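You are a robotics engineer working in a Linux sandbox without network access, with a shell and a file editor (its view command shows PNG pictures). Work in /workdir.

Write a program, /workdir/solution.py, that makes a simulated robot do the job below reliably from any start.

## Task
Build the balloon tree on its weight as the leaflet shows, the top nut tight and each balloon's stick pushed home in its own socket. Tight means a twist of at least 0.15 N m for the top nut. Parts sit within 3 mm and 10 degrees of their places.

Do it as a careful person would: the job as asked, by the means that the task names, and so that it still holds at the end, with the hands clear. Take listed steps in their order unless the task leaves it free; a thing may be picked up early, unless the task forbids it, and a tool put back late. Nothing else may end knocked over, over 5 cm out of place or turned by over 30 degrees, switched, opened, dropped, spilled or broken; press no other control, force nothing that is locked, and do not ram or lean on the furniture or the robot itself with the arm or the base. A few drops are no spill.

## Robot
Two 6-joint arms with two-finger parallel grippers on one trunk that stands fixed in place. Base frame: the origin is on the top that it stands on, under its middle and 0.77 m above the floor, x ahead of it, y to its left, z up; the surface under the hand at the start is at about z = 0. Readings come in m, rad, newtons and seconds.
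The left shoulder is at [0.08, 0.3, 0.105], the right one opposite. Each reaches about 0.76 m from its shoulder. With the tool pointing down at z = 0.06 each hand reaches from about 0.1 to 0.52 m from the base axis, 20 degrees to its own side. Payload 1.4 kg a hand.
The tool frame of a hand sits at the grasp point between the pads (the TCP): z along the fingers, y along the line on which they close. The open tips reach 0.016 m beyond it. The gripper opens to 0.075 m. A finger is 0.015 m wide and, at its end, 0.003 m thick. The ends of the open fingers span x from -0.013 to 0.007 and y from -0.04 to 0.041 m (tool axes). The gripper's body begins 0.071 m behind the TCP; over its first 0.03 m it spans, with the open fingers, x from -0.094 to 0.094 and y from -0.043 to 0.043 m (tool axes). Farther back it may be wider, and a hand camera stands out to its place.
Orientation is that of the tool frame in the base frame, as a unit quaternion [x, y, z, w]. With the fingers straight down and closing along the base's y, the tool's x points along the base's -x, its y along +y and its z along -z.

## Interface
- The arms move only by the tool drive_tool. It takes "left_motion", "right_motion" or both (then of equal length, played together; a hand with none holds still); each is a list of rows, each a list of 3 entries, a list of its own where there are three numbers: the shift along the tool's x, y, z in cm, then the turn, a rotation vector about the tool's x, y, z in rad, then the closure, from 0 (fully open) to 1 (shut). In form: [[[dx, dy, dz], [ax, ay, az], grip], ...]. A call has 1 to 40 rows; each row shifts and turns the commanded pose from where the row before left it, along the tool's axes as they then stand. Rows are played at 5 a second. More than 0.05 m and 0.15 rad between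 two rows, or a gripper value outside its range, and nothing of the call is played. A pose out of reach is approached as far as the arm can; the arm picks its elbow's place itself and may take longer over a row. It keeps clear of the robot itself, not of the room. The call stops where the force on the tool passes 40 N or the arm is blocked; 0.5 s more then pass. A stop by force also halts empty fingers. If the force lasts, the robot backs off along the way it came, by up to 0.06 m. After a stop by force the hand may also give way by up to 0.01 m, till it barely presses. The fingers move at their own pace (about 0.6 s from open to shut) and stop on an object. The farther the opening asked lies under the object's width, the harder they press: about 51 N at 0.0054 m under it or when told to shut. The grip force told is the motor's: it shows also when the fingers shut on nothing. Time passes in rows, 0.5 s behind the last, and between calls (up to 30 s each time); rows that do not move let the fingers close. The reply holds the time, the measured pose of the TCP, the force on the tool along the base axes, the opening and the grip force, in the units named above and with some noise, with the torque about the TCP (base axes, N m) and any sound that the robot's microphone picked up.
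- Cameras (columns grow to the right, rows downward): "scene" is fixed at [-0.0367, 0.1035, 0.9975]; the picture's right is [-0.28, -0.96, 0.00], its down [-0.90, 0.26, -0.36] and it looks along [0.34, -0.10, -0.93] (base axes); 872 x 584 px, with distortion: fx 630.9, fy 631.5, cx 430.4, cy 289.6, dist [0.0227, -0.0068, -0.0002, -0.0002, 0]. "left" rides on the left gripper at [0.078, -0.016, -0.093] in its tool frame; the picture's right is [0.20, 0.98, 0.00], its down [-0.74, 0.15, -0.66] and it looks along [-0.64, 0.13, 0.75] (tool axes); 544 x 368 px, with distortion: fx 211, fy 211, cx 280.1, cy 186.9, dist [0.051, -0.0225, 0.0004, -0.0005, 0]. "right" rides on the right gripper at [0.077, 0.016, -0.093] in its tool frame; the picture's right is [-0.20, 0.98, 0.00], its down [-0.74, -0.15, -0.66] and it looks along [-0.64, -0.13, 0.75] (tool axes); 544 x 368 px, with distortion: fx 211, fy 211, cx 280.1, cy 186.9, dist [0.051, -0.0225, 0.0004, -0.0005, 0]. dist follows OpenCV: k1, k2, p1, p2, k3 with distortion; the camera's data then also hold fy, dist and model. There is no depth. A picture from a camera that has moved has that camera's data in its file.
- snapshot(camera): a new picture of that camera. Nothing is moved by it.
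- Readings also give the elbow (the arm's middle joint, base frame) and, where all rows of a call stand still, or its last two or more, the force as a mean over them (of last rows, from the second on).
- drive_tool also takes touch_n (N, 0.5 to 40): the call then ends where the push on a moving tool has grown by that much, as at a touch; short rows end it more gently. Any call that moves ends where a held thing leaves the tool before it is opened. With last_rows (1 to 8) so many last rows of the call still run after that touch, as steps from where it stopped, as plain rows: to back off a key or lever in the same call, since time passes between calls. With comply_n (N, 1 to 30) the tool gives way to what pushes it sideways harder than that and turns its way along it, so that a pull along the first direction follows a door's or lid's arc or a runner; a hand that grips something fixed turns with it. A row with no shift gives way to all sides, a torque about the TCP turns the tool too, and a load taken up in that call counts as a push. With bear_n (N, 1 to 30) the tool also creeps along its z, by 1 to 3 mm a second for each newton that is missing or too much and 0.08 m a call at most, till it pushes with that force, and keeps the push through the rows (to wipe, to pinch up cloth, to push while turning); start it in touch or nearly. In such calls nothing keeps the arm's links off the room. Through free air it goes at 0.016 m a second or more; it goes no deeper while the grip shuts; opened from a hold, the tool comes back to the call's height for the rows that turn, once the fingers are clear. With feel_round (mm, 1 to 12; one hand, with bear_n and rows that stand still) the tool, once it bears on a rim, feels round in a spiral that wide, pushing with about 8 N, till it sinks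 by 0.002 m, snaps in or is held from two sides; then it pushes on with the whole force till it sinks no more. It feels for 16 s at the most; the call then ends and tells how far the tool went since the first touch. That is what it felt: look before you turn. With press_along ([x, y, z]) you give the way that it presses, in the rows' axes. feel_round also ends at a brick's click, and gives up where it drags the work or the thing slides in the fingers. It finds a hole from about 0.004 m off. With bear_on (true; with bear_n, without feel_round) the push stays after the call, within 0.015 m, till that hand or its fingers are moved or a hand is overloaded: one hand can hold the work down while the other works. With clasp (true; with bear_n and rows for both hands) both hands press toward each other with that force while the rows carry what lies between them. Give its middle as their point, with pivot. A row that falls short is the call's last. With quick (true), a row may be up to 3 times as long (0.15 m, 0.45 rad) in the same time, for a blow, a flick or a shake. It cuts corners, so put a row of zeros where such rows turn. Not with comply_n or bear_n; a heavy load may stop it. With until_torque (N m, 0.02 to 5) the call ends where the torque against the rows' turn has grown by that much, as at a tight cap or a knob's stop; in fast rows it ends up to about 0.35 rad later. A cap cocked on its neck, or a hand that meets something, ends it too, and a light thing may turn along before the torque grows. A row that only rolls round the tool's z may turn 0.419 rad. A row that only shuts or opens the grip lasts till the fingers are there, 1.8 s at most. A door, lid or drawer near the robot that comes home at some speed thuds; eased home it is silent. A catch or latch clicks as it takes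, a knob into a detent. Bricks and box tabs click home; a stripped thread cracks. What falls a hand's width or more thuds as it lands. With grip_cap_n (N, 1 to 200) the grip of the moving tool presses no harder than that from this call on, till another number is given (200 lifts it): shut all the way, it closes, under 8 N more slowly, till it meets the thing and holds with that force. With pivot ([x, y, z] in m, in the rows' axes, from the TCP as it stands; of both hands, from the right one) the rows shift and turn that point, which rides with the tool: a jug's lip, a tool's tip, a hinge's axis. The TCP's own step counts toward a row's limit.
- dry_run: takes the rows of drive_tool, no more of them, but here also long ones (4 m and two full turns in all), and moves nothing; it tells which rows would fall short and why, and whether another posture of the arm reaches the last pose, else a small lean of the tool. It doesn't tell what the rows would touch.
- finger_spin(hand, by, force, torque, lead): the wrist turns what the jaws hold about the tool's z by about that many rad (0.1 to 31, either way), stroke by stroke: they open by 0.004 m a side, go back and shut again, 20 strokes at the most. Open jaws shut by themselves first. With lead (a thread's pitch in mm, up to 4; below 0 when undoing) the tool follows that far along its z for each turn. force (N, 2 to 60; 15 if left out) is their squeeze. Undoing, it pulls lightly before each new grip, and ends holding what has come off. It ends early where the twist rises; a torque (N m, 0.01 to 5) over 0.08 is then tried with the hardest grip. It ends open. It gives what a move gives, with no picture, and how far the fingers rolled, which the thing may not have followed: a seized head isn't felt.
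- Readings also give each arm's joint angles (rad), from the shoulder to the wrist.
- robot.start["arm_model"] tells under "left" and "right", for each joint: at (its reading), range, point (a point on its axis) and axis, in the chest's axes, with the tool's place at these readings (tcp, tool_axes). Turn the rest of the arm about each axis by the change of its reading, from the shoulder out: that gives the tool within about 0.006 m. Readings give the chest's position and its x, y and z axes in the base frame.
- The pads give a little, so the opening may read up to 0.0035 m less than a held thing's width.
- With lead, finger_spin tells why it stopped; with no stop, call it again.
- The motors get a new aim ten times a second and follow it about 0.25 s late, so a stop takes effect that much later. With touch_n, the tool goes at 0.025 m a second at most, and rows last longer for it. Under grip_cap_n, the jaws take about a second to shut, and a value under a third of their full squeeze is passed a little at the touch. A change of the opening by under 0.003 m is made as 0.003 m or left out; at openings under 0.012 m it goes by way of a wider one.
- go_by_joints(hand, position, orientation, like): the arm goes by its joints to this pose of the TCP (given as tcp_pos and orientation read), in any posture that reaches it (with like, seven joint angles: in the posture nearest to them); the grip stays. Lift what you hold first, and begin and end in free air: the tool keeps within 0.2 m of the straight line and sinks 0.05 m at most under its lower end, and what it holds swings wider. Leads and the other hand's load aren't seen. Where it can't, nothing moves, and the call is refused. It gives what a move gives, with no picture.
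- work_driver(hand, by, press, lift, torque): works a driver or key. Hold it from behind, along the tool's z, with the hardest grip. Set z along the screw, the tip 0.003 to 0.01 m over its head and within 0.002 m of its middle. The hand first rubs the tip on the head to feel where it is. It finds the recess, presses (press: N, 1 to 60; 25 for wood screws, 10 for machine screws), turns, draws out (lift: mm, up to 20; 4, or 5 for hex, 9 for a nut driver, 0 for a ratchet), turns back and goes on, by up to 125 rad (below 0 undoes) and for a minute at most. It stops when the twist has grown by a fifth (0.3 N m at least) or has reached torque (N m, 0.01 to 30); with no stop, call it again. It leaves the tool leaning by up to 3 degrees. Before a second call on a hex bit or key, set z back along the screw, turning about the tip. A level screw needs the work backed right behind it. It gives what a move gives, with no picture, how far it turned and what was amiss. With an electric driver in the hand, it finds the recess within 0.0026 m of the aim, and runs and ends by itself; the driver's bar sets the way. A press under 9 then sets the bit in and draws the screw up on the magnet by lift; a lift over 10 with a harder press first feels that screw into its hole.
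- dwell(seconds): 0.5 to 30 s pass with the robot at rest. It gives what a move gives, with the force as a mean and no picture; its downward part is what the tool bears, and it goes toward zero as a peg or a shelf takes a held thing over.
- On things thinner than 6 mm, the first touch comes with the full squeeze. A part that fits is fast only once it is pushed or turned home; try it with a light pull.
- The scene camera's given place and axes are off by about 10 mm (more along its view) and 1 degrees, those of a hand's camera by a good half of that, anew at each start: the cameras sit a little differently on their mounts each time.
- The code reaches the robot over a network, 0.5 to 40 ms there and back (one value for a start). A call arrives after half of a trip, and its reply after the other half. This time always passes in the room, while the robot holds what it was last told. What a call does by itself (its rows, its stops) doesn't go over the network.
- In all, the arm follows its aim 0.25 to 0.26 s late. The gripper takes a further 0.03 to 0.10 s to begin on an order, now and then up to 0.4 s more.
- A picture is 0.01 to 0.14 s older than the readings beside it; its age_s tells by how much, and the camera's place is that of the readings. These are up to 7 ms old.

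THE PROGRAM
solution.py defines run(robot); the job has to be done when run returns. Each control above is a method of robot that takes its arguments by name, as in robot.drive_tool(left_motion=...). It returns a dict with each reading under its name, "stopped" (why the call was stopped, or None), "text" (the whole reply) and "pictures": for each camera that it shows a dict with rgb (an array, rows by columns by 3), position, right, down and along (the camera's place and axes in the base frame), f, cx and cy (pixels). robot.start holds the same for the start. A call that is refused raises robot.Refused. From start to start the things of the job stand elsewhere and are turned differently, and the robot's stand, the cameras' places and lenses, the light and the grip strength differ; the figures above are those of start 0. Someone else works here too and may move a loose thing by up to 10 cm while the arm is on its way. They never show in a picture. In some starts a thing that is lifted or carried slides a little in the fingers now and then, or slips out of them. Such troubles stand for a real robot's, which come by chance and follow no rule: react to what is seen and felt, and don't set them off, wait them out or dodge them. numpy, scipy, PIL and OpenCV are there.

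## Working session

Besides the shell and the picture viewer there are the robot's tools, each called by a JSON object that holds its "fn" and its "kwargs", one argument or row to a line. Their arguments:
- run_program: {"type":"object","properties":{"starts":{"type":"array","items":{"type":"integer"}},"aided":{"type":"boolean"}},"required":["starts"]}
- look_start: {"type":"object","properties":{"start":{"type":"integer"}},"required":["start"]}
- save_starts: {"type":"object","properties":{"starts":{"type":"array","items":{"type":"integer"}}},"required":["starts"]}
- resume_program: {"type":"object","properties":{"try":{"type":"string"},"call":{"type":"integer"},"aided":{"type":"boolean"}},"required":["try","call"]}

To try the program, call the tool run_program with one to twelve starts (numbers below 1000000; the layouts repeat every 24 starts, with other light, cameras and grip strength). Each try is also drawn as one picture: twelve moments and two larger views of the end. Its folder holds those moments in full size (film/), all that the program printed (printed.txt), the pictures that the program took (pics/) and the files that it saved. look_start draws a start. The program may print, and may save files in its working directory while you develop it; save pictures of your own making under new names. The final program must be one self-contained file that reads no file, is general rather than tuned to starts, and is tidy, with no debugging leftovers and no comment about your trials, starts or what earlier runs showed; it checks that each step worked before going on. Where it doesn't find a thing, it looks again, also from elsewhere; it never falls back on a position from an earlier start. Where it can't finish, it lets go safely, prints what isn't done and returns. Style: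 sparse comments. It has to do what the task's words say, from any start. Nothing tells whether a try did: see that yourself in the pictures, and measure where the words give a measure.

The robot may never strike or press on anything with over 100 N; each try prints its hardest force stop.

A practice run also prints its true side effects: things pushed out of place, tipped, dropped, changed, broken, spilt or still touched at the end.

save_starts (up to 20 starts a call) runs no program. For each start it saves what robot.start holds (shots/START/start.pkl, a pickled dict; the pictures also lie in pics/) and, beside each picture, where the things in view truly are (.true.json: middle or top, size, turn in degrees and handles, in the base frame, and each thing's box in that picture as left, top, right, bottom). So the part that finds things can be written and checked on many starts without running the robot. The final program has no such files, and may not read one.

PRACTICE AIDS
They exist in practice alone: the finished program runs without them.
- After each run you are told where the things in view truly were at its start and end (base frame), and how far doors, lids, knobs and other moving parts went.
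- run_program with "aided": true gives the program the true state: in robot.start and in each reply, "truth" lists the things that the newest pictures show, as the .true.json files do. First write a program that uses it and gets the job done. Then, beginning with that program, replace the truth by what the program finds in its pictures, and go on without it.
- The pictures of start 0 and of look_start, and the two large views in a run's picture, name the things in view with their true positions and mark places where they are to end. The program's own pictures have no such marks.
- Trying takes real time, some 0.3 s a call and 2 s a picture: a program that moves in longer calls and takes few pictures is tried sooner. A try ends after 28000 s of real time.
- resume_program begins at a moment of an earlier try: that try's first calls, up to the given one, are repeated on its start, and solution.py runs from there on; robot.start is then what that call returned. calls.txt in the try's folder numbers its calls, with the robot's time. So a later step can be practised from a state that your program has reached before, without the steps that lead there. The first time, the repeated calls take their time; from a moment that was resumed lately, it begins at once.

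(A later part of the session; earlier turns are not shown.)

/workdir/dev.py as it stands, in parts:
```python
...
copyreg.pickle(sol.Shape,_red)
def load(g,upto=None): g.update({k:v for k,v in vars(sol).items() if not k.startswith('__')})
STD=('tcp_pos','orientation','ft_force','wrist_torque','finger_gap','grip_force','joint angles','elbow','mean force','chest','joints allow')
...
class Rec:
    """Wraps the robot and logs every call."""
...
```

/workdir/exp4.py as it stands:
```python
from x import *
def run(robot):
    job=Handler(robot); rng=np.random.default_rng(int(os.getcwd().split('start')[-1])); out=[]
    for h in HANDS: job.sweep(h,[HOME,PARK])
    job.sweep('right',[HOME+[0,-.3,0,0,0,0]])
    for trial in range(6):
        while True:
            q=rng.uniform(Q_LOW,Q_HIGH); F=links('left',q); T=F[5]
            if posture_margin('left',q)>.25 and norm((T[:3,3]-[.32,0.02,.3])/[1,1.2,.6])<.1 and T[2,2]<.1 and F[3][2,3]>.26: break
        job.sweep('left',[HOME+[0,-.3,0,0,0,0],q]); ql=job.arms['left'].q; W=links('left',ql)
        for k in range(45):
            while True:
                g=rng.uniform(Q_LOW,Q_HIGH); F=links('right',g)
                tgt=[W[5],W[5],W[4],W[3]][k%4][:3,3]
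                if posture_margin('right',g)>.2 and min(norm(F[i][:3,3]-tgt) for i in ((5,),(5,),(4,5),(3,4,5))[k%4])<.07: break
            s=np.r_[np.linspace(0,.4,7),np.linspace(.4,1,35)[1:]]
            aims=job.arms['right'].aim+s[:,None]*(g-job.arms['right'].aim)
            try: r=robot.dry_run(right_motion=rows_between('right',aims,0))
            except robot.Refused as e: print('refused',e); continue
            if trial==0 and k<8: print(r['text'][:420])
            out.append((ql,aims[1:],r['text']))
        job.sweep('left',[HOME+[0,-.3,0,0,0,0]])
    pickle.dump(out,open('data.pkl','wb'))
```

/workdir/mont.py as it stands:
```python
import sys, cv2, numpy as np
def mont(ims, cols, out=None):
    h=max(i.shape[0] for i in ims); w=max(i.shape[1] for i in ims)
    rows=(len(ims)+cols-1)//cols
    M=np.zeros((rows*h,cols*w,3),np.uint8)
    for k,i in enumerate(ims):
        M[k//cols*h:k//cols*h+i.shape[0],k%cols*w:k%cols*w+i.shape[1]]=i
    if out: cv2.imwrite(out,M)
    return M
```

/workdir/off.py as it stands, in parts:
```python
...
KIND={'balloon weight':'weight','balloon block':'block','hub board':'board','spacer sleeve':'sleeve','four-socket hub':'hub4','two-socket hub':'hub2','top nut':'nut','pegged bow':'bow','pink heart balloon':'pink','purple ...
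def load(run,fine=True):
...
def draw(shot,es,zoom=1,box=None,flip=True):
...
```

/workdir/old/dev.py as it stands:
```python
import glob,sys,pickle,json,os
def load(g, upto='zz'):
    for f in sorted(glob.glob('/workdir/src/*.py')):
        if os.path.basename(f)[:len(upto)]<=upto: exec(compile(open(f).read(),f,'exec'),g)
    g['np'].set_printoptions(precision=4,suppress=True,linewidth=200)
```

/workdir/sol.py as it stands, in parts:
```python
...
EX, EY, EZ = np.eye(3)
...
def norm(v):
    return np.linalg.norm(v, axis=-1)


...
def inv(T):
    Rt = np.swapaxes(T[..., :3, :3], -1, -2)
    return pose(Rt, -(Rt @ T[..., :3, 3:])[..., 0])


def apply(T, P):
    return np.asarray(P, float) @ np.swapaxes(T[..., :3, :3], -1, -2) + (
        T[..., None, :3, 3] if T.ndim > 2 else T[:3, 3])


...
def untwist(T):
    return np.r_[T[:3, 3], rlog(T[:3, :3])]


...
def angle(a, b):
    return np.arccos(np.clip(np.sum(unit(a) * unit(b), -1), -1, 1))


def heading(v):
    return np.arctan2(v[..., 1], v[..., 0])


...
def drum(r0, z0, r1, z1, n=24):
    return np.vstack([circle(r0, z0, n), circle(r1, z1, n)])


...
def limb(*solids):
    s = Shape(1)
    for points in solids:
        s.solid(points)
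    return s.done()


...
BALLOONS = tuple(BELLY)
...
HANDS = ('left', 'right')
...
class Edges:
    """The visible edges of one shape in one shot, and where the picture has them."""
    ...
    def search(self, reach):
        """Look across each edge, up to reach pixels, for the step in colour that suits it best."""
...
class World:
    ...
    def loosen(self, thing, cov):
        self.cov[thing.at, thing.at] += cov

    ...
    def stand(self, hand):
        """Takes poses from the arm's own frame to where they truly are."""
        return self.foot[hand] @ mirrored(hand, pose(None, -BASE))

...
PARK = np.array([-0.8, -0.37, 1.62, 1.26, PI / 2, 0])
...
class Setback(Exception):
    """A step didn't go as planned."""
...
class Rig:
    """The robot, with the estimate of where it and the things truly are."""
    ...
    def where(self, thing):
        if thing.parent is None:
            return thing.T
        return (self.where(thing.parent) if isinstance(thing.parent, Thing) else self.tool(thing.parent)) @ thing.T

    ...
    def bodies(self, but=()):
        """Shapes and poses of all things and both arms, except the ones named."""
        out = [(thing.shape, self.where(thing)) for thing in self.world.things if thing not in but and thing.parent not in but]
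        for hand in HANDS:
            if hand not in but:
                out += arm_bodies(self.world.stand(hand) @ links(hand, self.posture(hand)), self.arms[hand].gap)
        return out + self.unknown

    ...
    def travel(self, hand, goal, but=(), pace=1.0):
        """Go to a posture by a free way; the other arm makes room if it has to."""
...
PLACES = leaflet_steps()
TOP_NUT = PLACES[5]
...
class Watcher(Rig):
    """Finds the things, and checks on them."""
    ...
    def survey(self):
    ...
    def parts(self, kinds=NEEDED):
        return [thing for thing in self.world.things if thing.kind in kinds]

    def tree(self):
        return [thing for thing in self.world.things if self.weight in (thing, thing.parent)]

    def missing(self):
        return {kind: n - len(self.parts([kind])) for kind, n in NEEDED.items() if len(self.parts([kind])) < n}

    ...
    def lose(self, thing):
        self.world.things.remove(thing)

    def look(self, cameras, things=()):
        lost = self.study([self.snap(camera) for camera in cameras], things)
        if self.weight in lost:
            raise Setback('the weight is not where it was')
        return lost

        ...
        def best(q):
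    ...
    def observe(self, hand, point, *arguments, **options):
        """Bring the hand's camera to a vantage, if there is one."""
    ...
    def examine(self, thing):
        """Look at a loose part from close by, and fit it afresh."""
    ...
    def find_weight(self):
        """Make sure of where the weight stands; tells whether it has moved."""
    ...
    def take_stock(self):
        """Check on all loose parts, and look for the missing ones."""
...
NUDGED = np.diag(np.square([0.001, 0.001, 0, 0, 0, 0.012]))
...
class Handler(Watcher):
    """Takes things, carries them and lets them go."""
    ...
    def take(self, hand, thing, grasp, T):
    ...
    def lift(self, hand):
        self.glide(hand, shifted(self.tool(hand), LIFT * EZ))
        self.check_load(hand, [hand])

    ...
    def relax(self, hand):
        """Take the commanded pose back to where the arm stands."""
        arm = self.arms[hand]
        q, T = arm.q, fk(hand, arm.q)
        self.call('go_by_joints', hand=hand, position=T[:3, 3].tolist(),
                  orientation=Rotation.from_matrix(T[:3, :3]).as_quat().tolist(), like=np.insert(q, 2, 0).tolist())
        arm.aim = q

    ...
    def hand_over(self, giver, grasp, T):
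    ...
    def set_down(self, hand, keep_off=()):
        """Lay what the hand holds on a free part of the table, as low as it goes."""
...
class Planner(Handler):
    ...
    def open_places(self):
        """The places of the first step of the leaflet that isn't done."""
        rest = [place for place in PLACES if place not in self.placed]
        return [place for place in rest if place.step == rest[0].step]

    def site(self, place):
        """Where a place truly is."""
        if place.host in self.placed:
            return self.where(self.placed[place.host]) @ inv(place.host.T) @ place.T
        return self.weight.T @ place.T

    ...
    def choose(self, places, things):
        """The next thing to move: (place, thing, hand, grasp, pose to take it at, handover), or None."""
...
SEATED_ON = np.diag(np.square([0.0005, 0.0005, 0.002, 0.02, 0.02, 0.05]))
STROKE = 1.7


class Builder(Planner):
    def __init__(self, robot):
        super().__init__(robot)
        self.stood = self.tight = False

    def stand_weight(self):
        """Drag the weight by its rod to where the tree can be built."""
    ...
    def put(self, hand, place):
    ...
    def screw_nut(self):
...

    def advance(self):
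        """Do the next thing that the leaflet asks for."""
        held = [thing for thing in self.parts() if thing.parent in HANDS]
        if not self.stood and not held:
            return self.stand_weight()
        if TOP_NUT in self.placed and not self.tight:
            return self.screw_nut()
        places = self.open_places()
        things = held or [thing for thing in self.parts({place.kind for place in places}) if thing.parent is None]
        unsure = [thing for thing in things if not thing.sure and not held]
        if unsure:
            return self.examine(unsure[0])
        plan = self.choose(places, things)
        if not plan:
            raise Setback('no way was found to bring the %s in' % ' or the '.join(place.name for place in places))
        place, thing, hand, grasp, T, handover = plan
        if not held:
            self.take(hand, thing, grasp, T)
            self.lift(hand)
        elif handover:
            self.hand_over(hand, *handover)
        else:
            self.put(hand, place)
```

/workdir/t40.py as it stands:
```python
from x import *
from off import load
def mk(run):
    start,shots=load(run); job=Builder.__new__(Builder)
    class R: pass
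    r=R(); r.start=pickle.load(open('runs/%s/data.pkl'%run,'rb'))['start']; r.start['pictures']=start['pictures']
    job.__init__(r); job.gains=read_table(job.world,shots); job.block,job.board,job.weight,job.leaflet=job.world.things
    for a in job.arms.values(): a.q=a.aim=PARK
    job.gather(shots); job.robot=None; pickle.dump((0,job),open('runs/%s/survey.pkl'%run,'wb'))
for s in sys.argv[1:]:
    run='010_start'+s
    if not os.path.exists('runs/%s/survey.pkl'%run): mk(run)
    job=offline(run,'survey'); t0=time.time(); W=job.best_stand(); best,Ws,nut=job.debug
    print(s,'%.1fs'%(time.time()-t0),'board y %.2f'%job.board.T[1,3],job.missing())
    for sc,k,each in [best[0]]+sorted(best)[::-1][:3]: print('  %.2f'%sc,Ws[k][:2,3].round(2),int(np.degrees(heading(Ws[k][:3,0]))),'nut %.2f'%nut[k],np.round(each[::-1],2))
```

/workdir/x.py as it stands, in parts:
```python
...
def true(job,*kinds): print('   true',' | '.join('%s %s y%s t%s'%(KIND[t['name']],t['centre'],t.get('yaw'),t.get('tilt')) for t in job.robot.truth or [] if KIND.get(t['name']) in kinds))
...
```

View /workdir/start0/pics/000_scene.png

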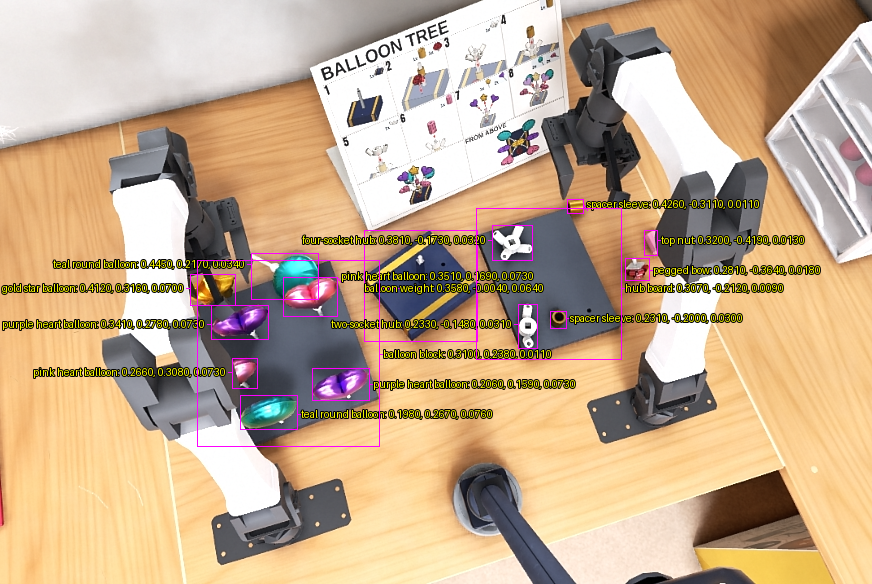

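```bash
cd /workdir; cat truth.py off.py | head -80; python - <<'E'
import json,glob
for s in range(24):
    t=json.load(open(glob.glob('/workdir/shots/%d/pics/*scene.true.json'%s)[0] if glob.glob('/workdir/shots/%d/pics/*scene.true.json'%s) else glob.glob('/workdir/shots/%d/*scene*.true.json'%s)[0]))
    t=t if isinstance(t,list) else t.get('things',t)
    d={x['name']:x for x in t}
    w=d['balloon weight']; print(s,w['centre'],w.get('yaw'),'block',d['balloon block']['centre'][:2],'board',d['hub board']['centre'][:2])
E
```

```text
import json,pickle
def truth(s):
    T={}
    for c in ['scene','left','right']:
        for t in json.load(open(f'/workdir/shots/{s}/pics/000_{c}.true.json'))['things']:
            T[(t['name'],tuple(t['centre']))]=t
    return [T[k] for k in sorted(T)]
import dev,pickle,json,sys,glob,os; from sol import *
from mont import mont
from truth import truth
KIND={'balloon weight':'weight','balloon block':'block','hub board':'board','spacer sleeve':'sleeve','four-socket hub':'hub4','two-socket hub':'hub2','top nut':'nut','pegged bow':'bow','pink heart balloon':'pink','purple heart balloon':'purple','teal round balloon':'teal','gold star balloon':'star'}
def load(run,fine=True):
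    D=pickle.load(open('/workdir/runs/%s/data.pkl'%run,'rb')); shots=[]
    reps=[D['start']]+[l['rep'] for l in D['log']]
    for k,(c,p,st) in enumerate(D['shots']):
        if fine and run<'011':
            for h in HANDS:
                rep=min(reps,key=lambda r:sum(norm(np.delete(r[x+'_joint angles'],2)-D['shots'][k][2][x].q) for x in HANDS if x==h))
                st={**st,h:Stance(h,read_joints(h,rep),st[h].way,st[h].gap)}
        s=Shot(c,p,st); s.n=k; shots.append(s)
    return D['start'],shots
def draw(shot,es,zoom=1,box=None,flip=True):
    im=shot.rgb[...,::-1].copy(); o=np.zeros(2)
    if box is not None:
        c,hw=box; o=np.array(c)-hw; im=cv2.warpAffine(im,np.array([[zoom,0,-o[0]*zoom],[0,zoom,-o[1]*zoom]],float),(int(2*hw*zoom),)*2,flags=cv2.INTER_CUBIC)
    elif zoom!=1: im=cv2.warpAffine(im,np.array([[zoom,0,0],[0,zoom,0]],float),tuple((shot.size*zoom).astype(int)),flags=cv2.INTER_CUBIC)
    for e in es:
        ok=e.strength*np.exp(-.25*(e.r/e.sigma)**2)
        for u,g in zip(e.uv,ok):
            cv2.circle(im,tuple(((u-o)*zoom*16).astype(int)),12,(0,255,0) if g>.4 else (0,0,255),-1,cv2.LINE_AA,4)
    if flip and shot.camera!='scene': im=im[::-1,::-1].copy()
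    cv2.putText(im,str(getattr(shot,'n','')),(2,12),0,.45,(0,255,255))
    return im
def zoomed(s,es,P,half,out=300):
    uv,d,_=s.project(np.array([P])); hw=half*s.f[0]/d[0]
    return draw(s,es,out/2/hw,(uv[0],hw))[:out-1,:out-1]
def edges_of(s,shape,T,others=()):
    e=Edges(s,shape,T,s.bodies+list(others))
    if e.count<3: return []
    e.place(T); e.search(np.full(e.count,1.5)); return [e]
def gauge(w,s):
    tr=[t for t in truth(s) if t['name'] in KIND]; A=np.array([t.T[:2,3] for t in w.things[:3]]); B=np.array([[t for t in tr if KIND[t['name']]==x.kind][0]['centre'][:2] for x in w.things[:3]])
    a,b=A-A.mean(0),B-B.mean(0); th=np.arctan2(np.sum(a[:,0]*b[:,1]-a[:,1]*b[:,0]),np.sum(a*b)); G=pose(None,np.r_[B.mean(0),0])@pose(rz(th))@pose(None,-np.r_[A.mean(0),0])
    return G,tr,'gauge %.1f° res %.1f wyaw %.0f |'%(np.degrees(th),1e3*norm(apply(G,np.c_[A,[0]*3])[:,:2]-B).max(),wrap(np.degrees(heading(w.things[2].T[:3,0])+th)-[t for t in tr if 'weight' in t['name']][0]['yaw'],360))
def report(w,found,s):
    G,tr,out=gauge(w,s)
    for kind,worth,T,cov in found:
        c=apply(G@T,SHAPES[kind].middle); t=min([t for t in tr if KIND[t['name']]==kind],key=lambda t:norm(c-t['centre']))
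        out+=' %s %.2f %.0fmm %d/%d'%(kind,worth,1e3*norm(c-t['centre']),np.degrees(angle(T[:3,2],EZ)),t['tilt'])
    return out+(' MISSING' if len(found)<13 else '')
def load_old(run):
    D=pickle.load(open('/workdir/runs/%s/data.pkl'%run,'rb')); shots=[]; start={'pictures':{}}
    for k,s in enumerate(D['shots']):
        st={}
        for h in HANDS:
            L=[l for l in D['log'] if l['h']==h and l['t']<=s['state']['t']]
            way=np.clip((L[-1]['q']-L[-2]['q'])/.005,-1,1) if len(L)>1 else np.zeros(6)
            st[h]=Stance(h,read_joints(h,s['state']),way,s['state'][h+'_finger_gap'])
            if s['cam']==h and h not in start['pictures']:
                start[h+'_orientation']=s['state'][h+'_orientation']; start[h+'_tcp_pos']=s['state'][h+'_tcp_pos']
        start['pictures'].setdefault(s['cam'],s['pic'])
        sh=Shot(s['cam'],s['pic'],st); sh.tag=s['tag']; sh.truth=s['truth']; sh.n=k; shots.append(sh)
    return start,shots
0 [0.358, -0.004, 0.064] 22.0 block [0.31, 0.238] board [0.307, -0.212]
1 [0.243, 0.037, 0.064] 21.0 block [0.302, 0.294] board [0.313, -0.164]
2 [0.252, 0.028, 0.064] -9.0 block [0.31, 0.246] board [0.305, -0.218]
3 [0.371, 0.0, 0.064] -166.0 block [0.315, 0.236] board [0.305, -0.218]
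4 [0.329, 0.049, 0.064] -13.0 block [0.311, 0.296] board [0.307, -0.168]
5 [0.338, 0.057, 0.064] 14.0 block [0.316, 0.294] board [0.319, -0.148]
6 [0.283, -0.025, 0.064] 71.0 block [0.306, 0.23] board [0.303, -0.213]
7 [0.265, 0.006, 0.064] -119.0 block [0.328, 0.243] board [0.301, -0.227]
8 [0.247, 0.006, 0.064] -15.0 block [0.306, 0.229] board [0.309, -0.203]
9 [0.278, -0.084, 0.064] -9.0 block [0.31, 0.196] board [0.305, -0.268]
10 [0.267, -0.015, 0.064] -16.0 block [0.287, 0.225] board [0.324, -0.213]
11 [0.297, -0.041, 0.064] 10.0 block [0.303, 0.196] board [0.317, -0.267]
12 [0.311, -0.032, 0.064] -1.0 block [0.312, 0.243] board [0.311, -0.239]
13 [0.362, -0.001, 0.064] -37.0 block [0.31, 0.246] board [0.305, -0.218]
14 [0.256, -0.021, 0.064] 106.0 block [0.309, 0.246] board [0.305, -0.218]
15 [0.317, -0.02, 0.064] -1.0 block [0.31, 0.246] board [0.317, -0.239]
16 [0.32, -0.019, 0.064] -179.0 block [0.316, 0.21] board [0.302, -0.253]
17 [0.312, 0.009, 0.064] -91.0 block [0.308, 0.237] board [0.305, -0.218]
18 [0.3, 0.014, 0.064] 169.0 block [0.308, 0.246] board [0.305, -0.218]
19 [0.245, -0.05, 0.064] -78.0 block [0.31, 0.196] board [0.305, -0.268]
20 [0.258, -0.003, 0.064] -36.0 block [0.302, 0.243] board [0.313, -0.202]
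21 [0.306, 0.058, 0.064] -51.0 block [0.307, 0.285] board [0.305, -0.168]
22 [0.254, -0.032, 0.064] 83.0 block [0.309, 0.231] board [0.302, -0.221]
23 [0.258, -0.026, 0.064] 9.0 block [0.31, 0.196] board [0.305, -0.268]
```

```bash
cd /workdir; ls shots/7 shots/7/* | head -20
```

```text
shots/7/start.pkl

shots/7:
pics
start.pkl

shots/7/pics:
000_left.json
000_left.png
000_left.true.json
000_right.json
000_right.png
000_right.true.json
000_scene.json
000_scene.png
000_scene.true.json
```

```bash
cd /workdir; python - <<'E'
import cv2
from mont import mont
mont([cv2.imread('shots/%d/pics/000_scene.png'%s)[150:560,150:720] for s in (7,14,19,16)],2,'v/a.png')
E
python t40.py 7 3
```

```text
7 7.4s board y -0.23 {}
  0.29 [0.27 0.  ] -119 nut -0.04 [0.3  0.   0.9  0.63 0.9  0.86 0.88 0.9  0.45 0.8  0.43 0.85 0.37]
  1.02 [0.18 0.02] -150 nut 0.07 [0.63 0.36 0.84 0.57 0.83 0.9  0.64 0.87 0.71 0.81 0.74 0.74 0.52]
  0.96 [0.22 0.02] -150 nut 0.05 [0.61 0.33 0.88 0.56 0.91 0.9  0.85 0.86 0.67 0.86 0.45 0.86 0.61]
  0.94 [0.2  0.02] -135 nut 0.06 [0.59 0.36 0.89 0.58 0.89 0.88 0.86 0.81 0.45 0.86 0.45 0.69 0.3 ]
3 6.3s board y -0.22 {}
  -3.23 [ 0.37 -0.  ] -166 nut -1.00 [0.67 0.23 0.91 0.39 0.91 0.9  0.79 0.91 0.66 0.91 0.45 0.91 0.91]
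  1.14 [ 0.24 -0.02] 150 nut 0.07 [0.61 0.47 0.88 0.53 0.91 0.88 0.84 0.88 0.45 0.72 0.9  0.9  0.87]
  1.13 [ 0.24 -0.02] -30 nut 0.07 [0.52 0.53 0.87 0.67 0.91 0.9  0.84 0.57 0.87 0.9  0.88 0.72 0.9 ]
  1.06 [ 0.22 -0.02] 150 nut 0.08 [0.4  0.43 0.89 0.49 0.91 0.88 0.87 0.88 0.52 0.64 0.87 0.91 0.85]
```

View /workdir/v/a.png

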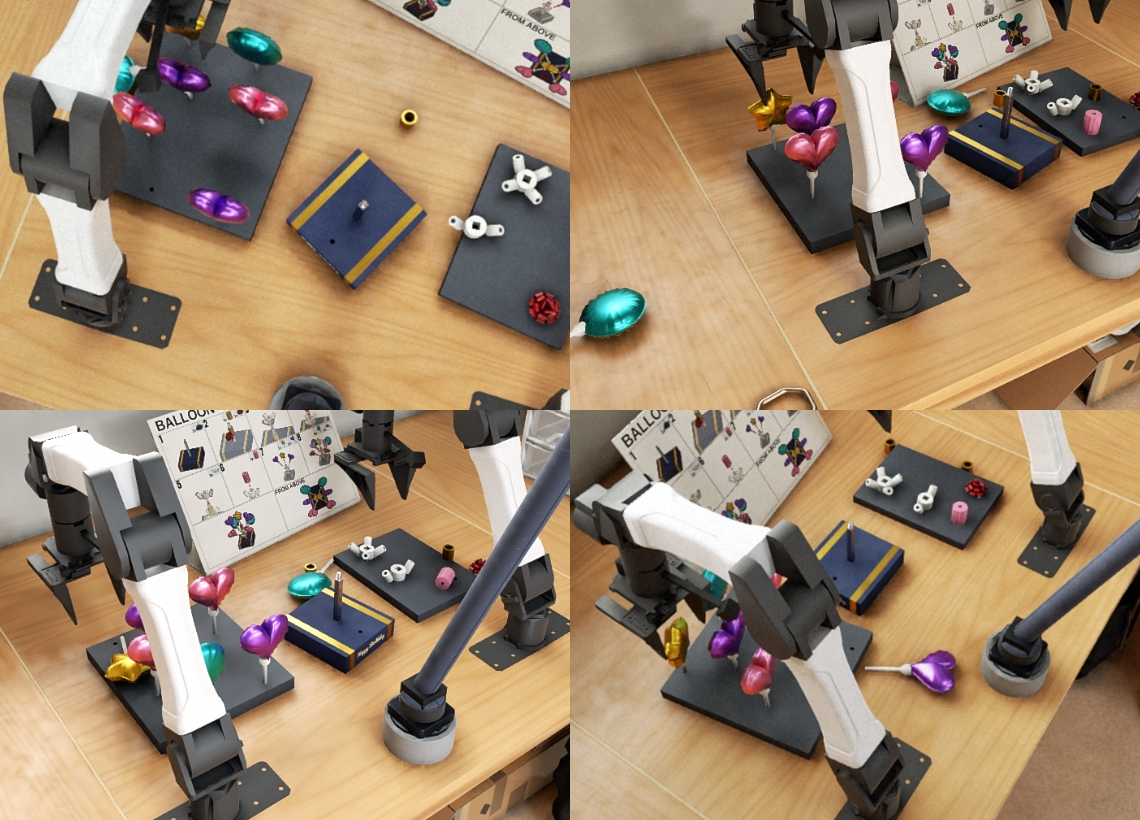

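```bash
cd /workdir; ls runs/032_start21 runs/010_start7 | head -60; tail -5 runs/032_start21/calls.txt | cut -c1-200; ls runs/032_start21/pics | tail -8; du -sh runs; df -h . | tail -1; free -m
```

```text
runs/010_start7:
calls.txt
data.pkl
film
film.png
pics
printed.txt
solution.py
survey.pkl

runs/032_start21:
calls.txt
film
film.png
pics
printed.txt
solution.py
star.pkl
535 790.0 s snapshot
536 790.9 s drive_tool
537 792.7 s drive_tool
538 792.7 s snapshot
539 792.8 s snapshot
605_right.json
605_right.png
607_right.json
607_right.png
610_left.json
610_left.png
611_right.json
611_right.png
1.5G	runs
/dev/vda        252G  3.0G   79G   4% /
               total        used        free      shared  buff/cache   available
Mem:            3984         326        3478          13         403        3658
Swap:              0           0           0
```

```bash
cd /workdir; python - <<'E'
import re
p='src/m_build.py'; s=open(p).read()
i=s.index('    def advance(self):')
s=s[:i]+'''    def inspect(self):
        """Look the finished tree over; a balloon that isn't in its place counts as missing."""
        point, shots = apply(self.weight.T, [0, 0, 0.15]), []
        for hand in HANDS:
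            if self.observe(hand, point, [shot.C[:3, 3] for shot in shots], [(TREE_ROOM, self.weight.T)]):
                shots.append(self.snap(hand))
        self.world.loosen(self.weight, NUDGED)
        if self.weight in self.study(shots + [self.snap('scene')], []):
            raise Setback('the weight is not where it was')
        for place, thing in list(self.placed.items()):
            if thing.kind in BALLOONS and thing.seen > 40 and thing.agreement < 0.15:
                del self.placed[place]
                self.lose(thing)
                raise Setback('the %s is not in its socket' % place.name)
        self.done = True

    def advance(self):
        """Do the next thing that the leaflet asks for."""
        held = [thing for thing in self.parts() if thing.parent in HANDS]
        if not held:
            self.handovers = 0
            self.look(['scene'])
        if not self.stood and not held:
            return self.stand_weight()
        if TOP_NUT in self.placed and not self.tight:
            return self.screw_nut()
        places = self.open_places()
        if not places:
            return self.inspect()
        things = held or [thing for thing in self.parts({place.kind for place in places}) if thing.parent is None]
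        if not things:
            raise Setback('the %s cannot be found' % places[0].name)
        unsure = [thing for thing in things if not thing.sure and not held]
        if unsure:
            return self.examine(unsure[0])
        plan = self.handovers < 5 and self.choose(places, things)
        if not plan:
            things[0].sure = False
            raise Setback('no way was found to bring the %s in' % ' or the '.join(place.name for place in places))
        place, thing, hand, grasp, T, handover = plan
        if not held:
            self.take(hand, thing, grasp, T)
            self.lift(hand)
        elif handover:
            self.handovers += 1
            self.hand_over(hand, *handover)
        else:
            self.put(hand, place)

    def recover(self):
        """After a setback: unload the arms, and find out how things stand."""
        for hand in HANDS:
            self.relax(hand)
            if self.held(hand) and self.arms[hand].gap < 0.002:
                self.lose(self.held(hand))
        if self.find_weight():
            self.stood = False
        for hand in HANDS:
            if self.held(hand) and not self.held(hand).sure:
                self.set_down(hand)
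        if self.missing() and not any(map(self.held, HANDS)):
            self.take_stock()

    def build(self):
        troubled, setbacks, placed = False, 0, 0
        while not self.done and setbacks < 10:
            try:
                if troubled:
                    self.recover()
                troubled = False
                self.advance()
            except (Setback, self.robot.Refused) as trouble:
                print('Setback:', trouble)
                troubled, setbacks = True, setbacks + 1
            if len(self.placed) > placed:
                setbacks, placed = 0, len(self.placed)

    def stand_down(self):
        """Lay down what is held, and take the hands away."""
        for hand in HANDS:
            try:
                if self.held(hand):
                    self.set_down(hand)
                self.travel(hand, PARK)
            except (Setback, self.robot.Refused) as trouble:
                print('Setback:', trouble)

    def undone(self):
        return [place.name for place in PLACES if place not in self.placed] + ['tightening of the nut'] * (not self.tight)
'''
s=s.replace("self.stood = self.tight = False","self.stood = self.tight = self.done = False\n        self.handovers = 0")
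s=s.replace("STROKE = 1.7\n","STROKE = 1.7\nTREE_ROOM = limb(drum(0.14, 0, 0.14, 0.27, 12))\n")
open(p,'w').write(s)
open('src/n_run.py','w').write('''

def run(robot):
    job = Builder(robot)
    try:
        job.survey()
    except (Setback, robot.Refused) as trouble:
        print('Setback:', trouble)
    else:
        job.build()
    job.stand_down()
    print('Not done: %s.' % ', '.join(job.undone()) if job.undone() else 'The balloon tree is built.')
''')
s=open('dev.py').read()
s=s.replace("def load(g","def place_no(k): return sol.PLACES[k]\ncopyreg.pickle(sol.Place,lambda p:(place_no,(sol.PLACES.index(p),)))\ndef load(g")
open('dev.py','w').write(s)
E
cp x.py old/x_old.py
cat > x.py <<'E'
"""Dev harness: logging wrappers, checkpoints, resume."""
import dev,pickle,os,sys,glob,traceback,resource; from sol import *
import sol
from off import KIND,draw
U=np.array([1e3,1e3,1e3,57.3,57.3,57.3])
LOG=[None]; DEPTH=[0]; PICS=[True]
def say(*a):
    s='  '*DEPTH[0]+' '.join(str(x) for x in a)
    if LOG[0]: LOG[0].write(s+'\n'); LOG[0].flush()
    else: print(s)
dev.print=say
def now(job):
    r=job.robot
    return '#%d t%.0f'%(r.n,r.log[-1][2].get('t',0) if r.log else 0) if r is not None and hasattr(r,'log') else ''
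def save(job,tag=None):
    r=job.robot; job.robot=None; tag=tag or 'ck%04d'%r.n
    pickle.dump((r.n,job),open(tag+'.pkl','wb')); job.robot=r
    if r.log: open('ck.txt','a').write('%s %d %.3f %s\n'%(tag,r.n,r.log[-1][2]['t'],key(r.log[-1][2])))
def key(r): return ','.join('%.3f'%x for h in HANDS for x in r[h+'_tcp_pos'])
def offline(run,tag):
    if isinstance(tag,int): tag='ck%04d'%tag
    return pickle.load(open('/workdir/runs/%s/%s.pkl'%(run,tag),'rb'))[1]
def resumed(robot):
    S=os.getcwd().split('_')[-1]; best=None; k=np.array(key(robot.start).split(','),float)
    for f in sorted(glob.glob('/workdir/runs/*_%s/ck.txt'%S)):
        for l in open(f):
            tag,n,t,kk=l.split(); d=abs(float(t)-robot.start['t'])/100+np.abs(np.array(kk.split(','),float)-k).max()
            if best is None or d<=best[0]: best=d,os.path.dirname(f)+'/'+tag+'.pkl'
    n,job=pickle.load(open(best[1],'rb')); job.robot=dev.Rec(robot,n); say('resumed',best); return job
def desc(g):
    z=(inv(g.spot)@g.G)[:3,2]; return '%s/a%d/z%.0f'%(g.name,np.degrees(np.arctan2(z[0],-z[2])),g.spot[2,3]*1e3)
def short(a):
    if isinstance(a,Thing): return a.kind
    if isinstance(a,Place): return '<%s>'%a.name
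    if isinstance(a,Grasp): return desc(a)
    if isinstance(a,np.ndarray): return str((a[:3,3]*1e3).round().astype(int)) if a.shape==(4,4) else str(a.round(3)) if a.size<7 else '..'
    if isinstance(a,(list,tuple)): return '('+' '.join(map(short,a[:7]))+')'
    if isinstance(a,float): return '%.4g'%a
    if isinstance(a,(Shape,Shot)): return '.'
    return str(a)
def true(job,*kinds): return ' | '.join('%s %s y%s t%s'%(KIND[t['name']],[round(c*1e3) for c in t['centre']],t.get('yaw'),t.get('tilt')) for t in job.robot.truth or [] if KIND.get(t['name']) in kinds)
def wrap_method(name,enter=True,after=None):
    cls=next(c for c in Builder.__mro__ if name in vars(c)); f=vars(cls)[name]
    def g(s,*a,**k):
        t0=time.process_time(); head='%s %s'%(name,' '.join(map(short,a)))
        if enter: say(head,now(s))
        DEPTH[0]+=1
        try: r=f(s,*a,**k)
        except Setback as e:
            if not getattr(e,'told',0): e.told=1; say('!! %s (in %s) %s'%(e,name,now(s)))
            raise
        finally: DEPTH[0]-=1
        if after: say(('  -> ' if enter else head+' -> ')+after(s,r,*a),'' if enter else now(s),'cpu%.0f'%(time.process_time()-t0) if time.process_time()-t0>3 else '')
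        return r
    setattr(cls,name,g)
def arm(s,h): a=s.arms[h]; return 'gap%.1f F%s'%(a.gap*1e3,a.force.round().astype(int))
def rel(s,h,place,S): return 'rel%s %s'%((untwist(inv(s.site(place)@S)@s.where(s.held(h)))*U).round(1),arm(s,h))
for n in 'survey stand_weight take hand_over set_down screw_nut recover take_stock tour examine inspect stand_down brace'.split(): wrap_method(n)
wrap_method('put',True,lambda s,r,h,p:'off %s TRUE %s'%((untwist(inv(s.site(p))@s.where(s.placed[p]))*U).round(1),true(s,p.kind,'weight')))
wrap_method('best_stand',False,lambda s,r:'%s yaw %d from %s yaw %d, %s'%(short(r),np.degrees(heading(r[:3,0])),short(s.weight.T),np.degrees(heading(s.weight.T[:3,0])),np.round(max(s.debug[0])[2][::-1],2)))
wrap_method('choose',False,lambda s,r,*a:short(r)+' spin'*s.any_spin)
wrap_method('find_weight',True,lambda s,r:'%s %s'%(r,short(s.weight.T)))
wrap_method('gather',False,lambda s,r,*a:' '.join('%s%s/t%d'%(t.kind,short(t.T),np.degrees(angle(t.T[:3,2],EZ))) for t in r)+' missing %s'%s.missing())
wrap_method('line_up',False,lambda s,r,h,p,S,c:rel(s,h,p,S))
wrap_method('sink',False,lambda s,r,h,p,S,up:'%s %s'%(r,rel(s,h,p,S)))
wrap_method('slide_home',False,lambda s,r,h,p,S,c:'%s %s'%(r,rel(s,h,p,S)))
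wrap_method('grip',False,lambda s,r,h,t,*a:arm(s,h))
wrap_method('tighten',False,lambda s,r,h,idle:'%s Mz %s'%(r,[l[2][h+'_wrist_torque'][2] for l in s.robot.log[-12:]]))
wrap_method('turn_nut',False,lambda s,r,*a:'%.2f'%r)
_cl=Handler.check_load
def check_load(s,h,cams):
    t=s.held(h); T=t.T
    try: _cl(s,h,cams)
    finally: say('load',t.kind,'moved',(untwist(t.T@inv(T))*U).round(1),arm(s,h))
Handler.check_load=check_load
_study=Watcher.study
def study(s,shots,things):
    lost=_study(s,shots,things); shown=list(dict.fromkeys([*things,*s.tree(),*lost]))
    if shots and shots[0].camera!='scene' or lost:
        say('look #%d %s:'%(s.robot.n,'+'.join(x.camera[0] for x in shots)),' '.join('%s %d/%.2f%s'%(t.kind,t.seen,t.agreement,'!'*(t in lost)) for t in shown if t.seen and (t in things or t in lost or t is s.weight or t.agreement<.15 and t.seen>40)))
    for x in shots if PICS[0] and len(shots)<5 else []:
        if x.camera=='scene' and not lost: continue
        es=[]; B=s.bodies(HANDS)+[(t.shape,s.where(t)) for t in s.world.things if t.parent in HANDS]
        for t in shown:
            T=s.where(t); e=Edges(x,t.shape,T,x.bodies+[b for b in B if norm(b[1]-T).max()>1e-9])
            if e.count>2: e.place(T); e.search(np.full(e.count,1.5)); es.append(e)
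        cv2.imwrite('look_%s.jpg'%x.n,draw(x,es,2 if x.camera!='scene' else 1.25))
    return lost
Watcher.study=study
_snap=Rig.snap
def snap(s,c):
    x=_snap(s,c); x.n='%d%s'%(s.robot.n,c[0]); return x
Rig.snap=snap
_adv=Builder.advance
def advance(s):
    save(s); say('== ck',now(s),'cpu %.0f'%time.process_time()); return _adv(s)
Builder.advance=advance
_rec=Builder.recover
def recover(s):
    s.in_trouble=True; save(s); s.in_trouble=False; say('== ck (trouble)',now(s)); return _rec(s)
Builder.recover=recover
def shot_of(run,n,cam):
    import json; f='/workdir/runs/%s/pics/%03d_%s'%(run,n,cam); p=json.load(open(f+'.json')); p['rgb']=cv2.imread(f+'.png')[...,::-1]; return p
def full(robot,steps=None):
    LOG[0]=open('log.txt','w'); job=None
    try:
        if robot.start['t']>0: job=resumed(robot)
        else: job=Builder(dev.Rec(robot)); job.survey()
        if steps: steps(job)
        else:
            if getattr(job,'in_trouble',False): job.recover()
            job.build(); job.stand_down()
        print('undone',job.undone(),now(job),'cpu %.0f'%time.process_time(),'rss %d'%(resource.getrusage(0).ru_maxrss/1024))
    except Exception:
        print(''.join(traceback.format_exc().splitlines(True)[-7:])); say(traceback.format_exc())
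        if job: save(job,'crash')
E
cat > exp3.py <<'E'
from x import *
def run(robot): full(robot)
E
python -c "import x"
```

```text
(no output)
```

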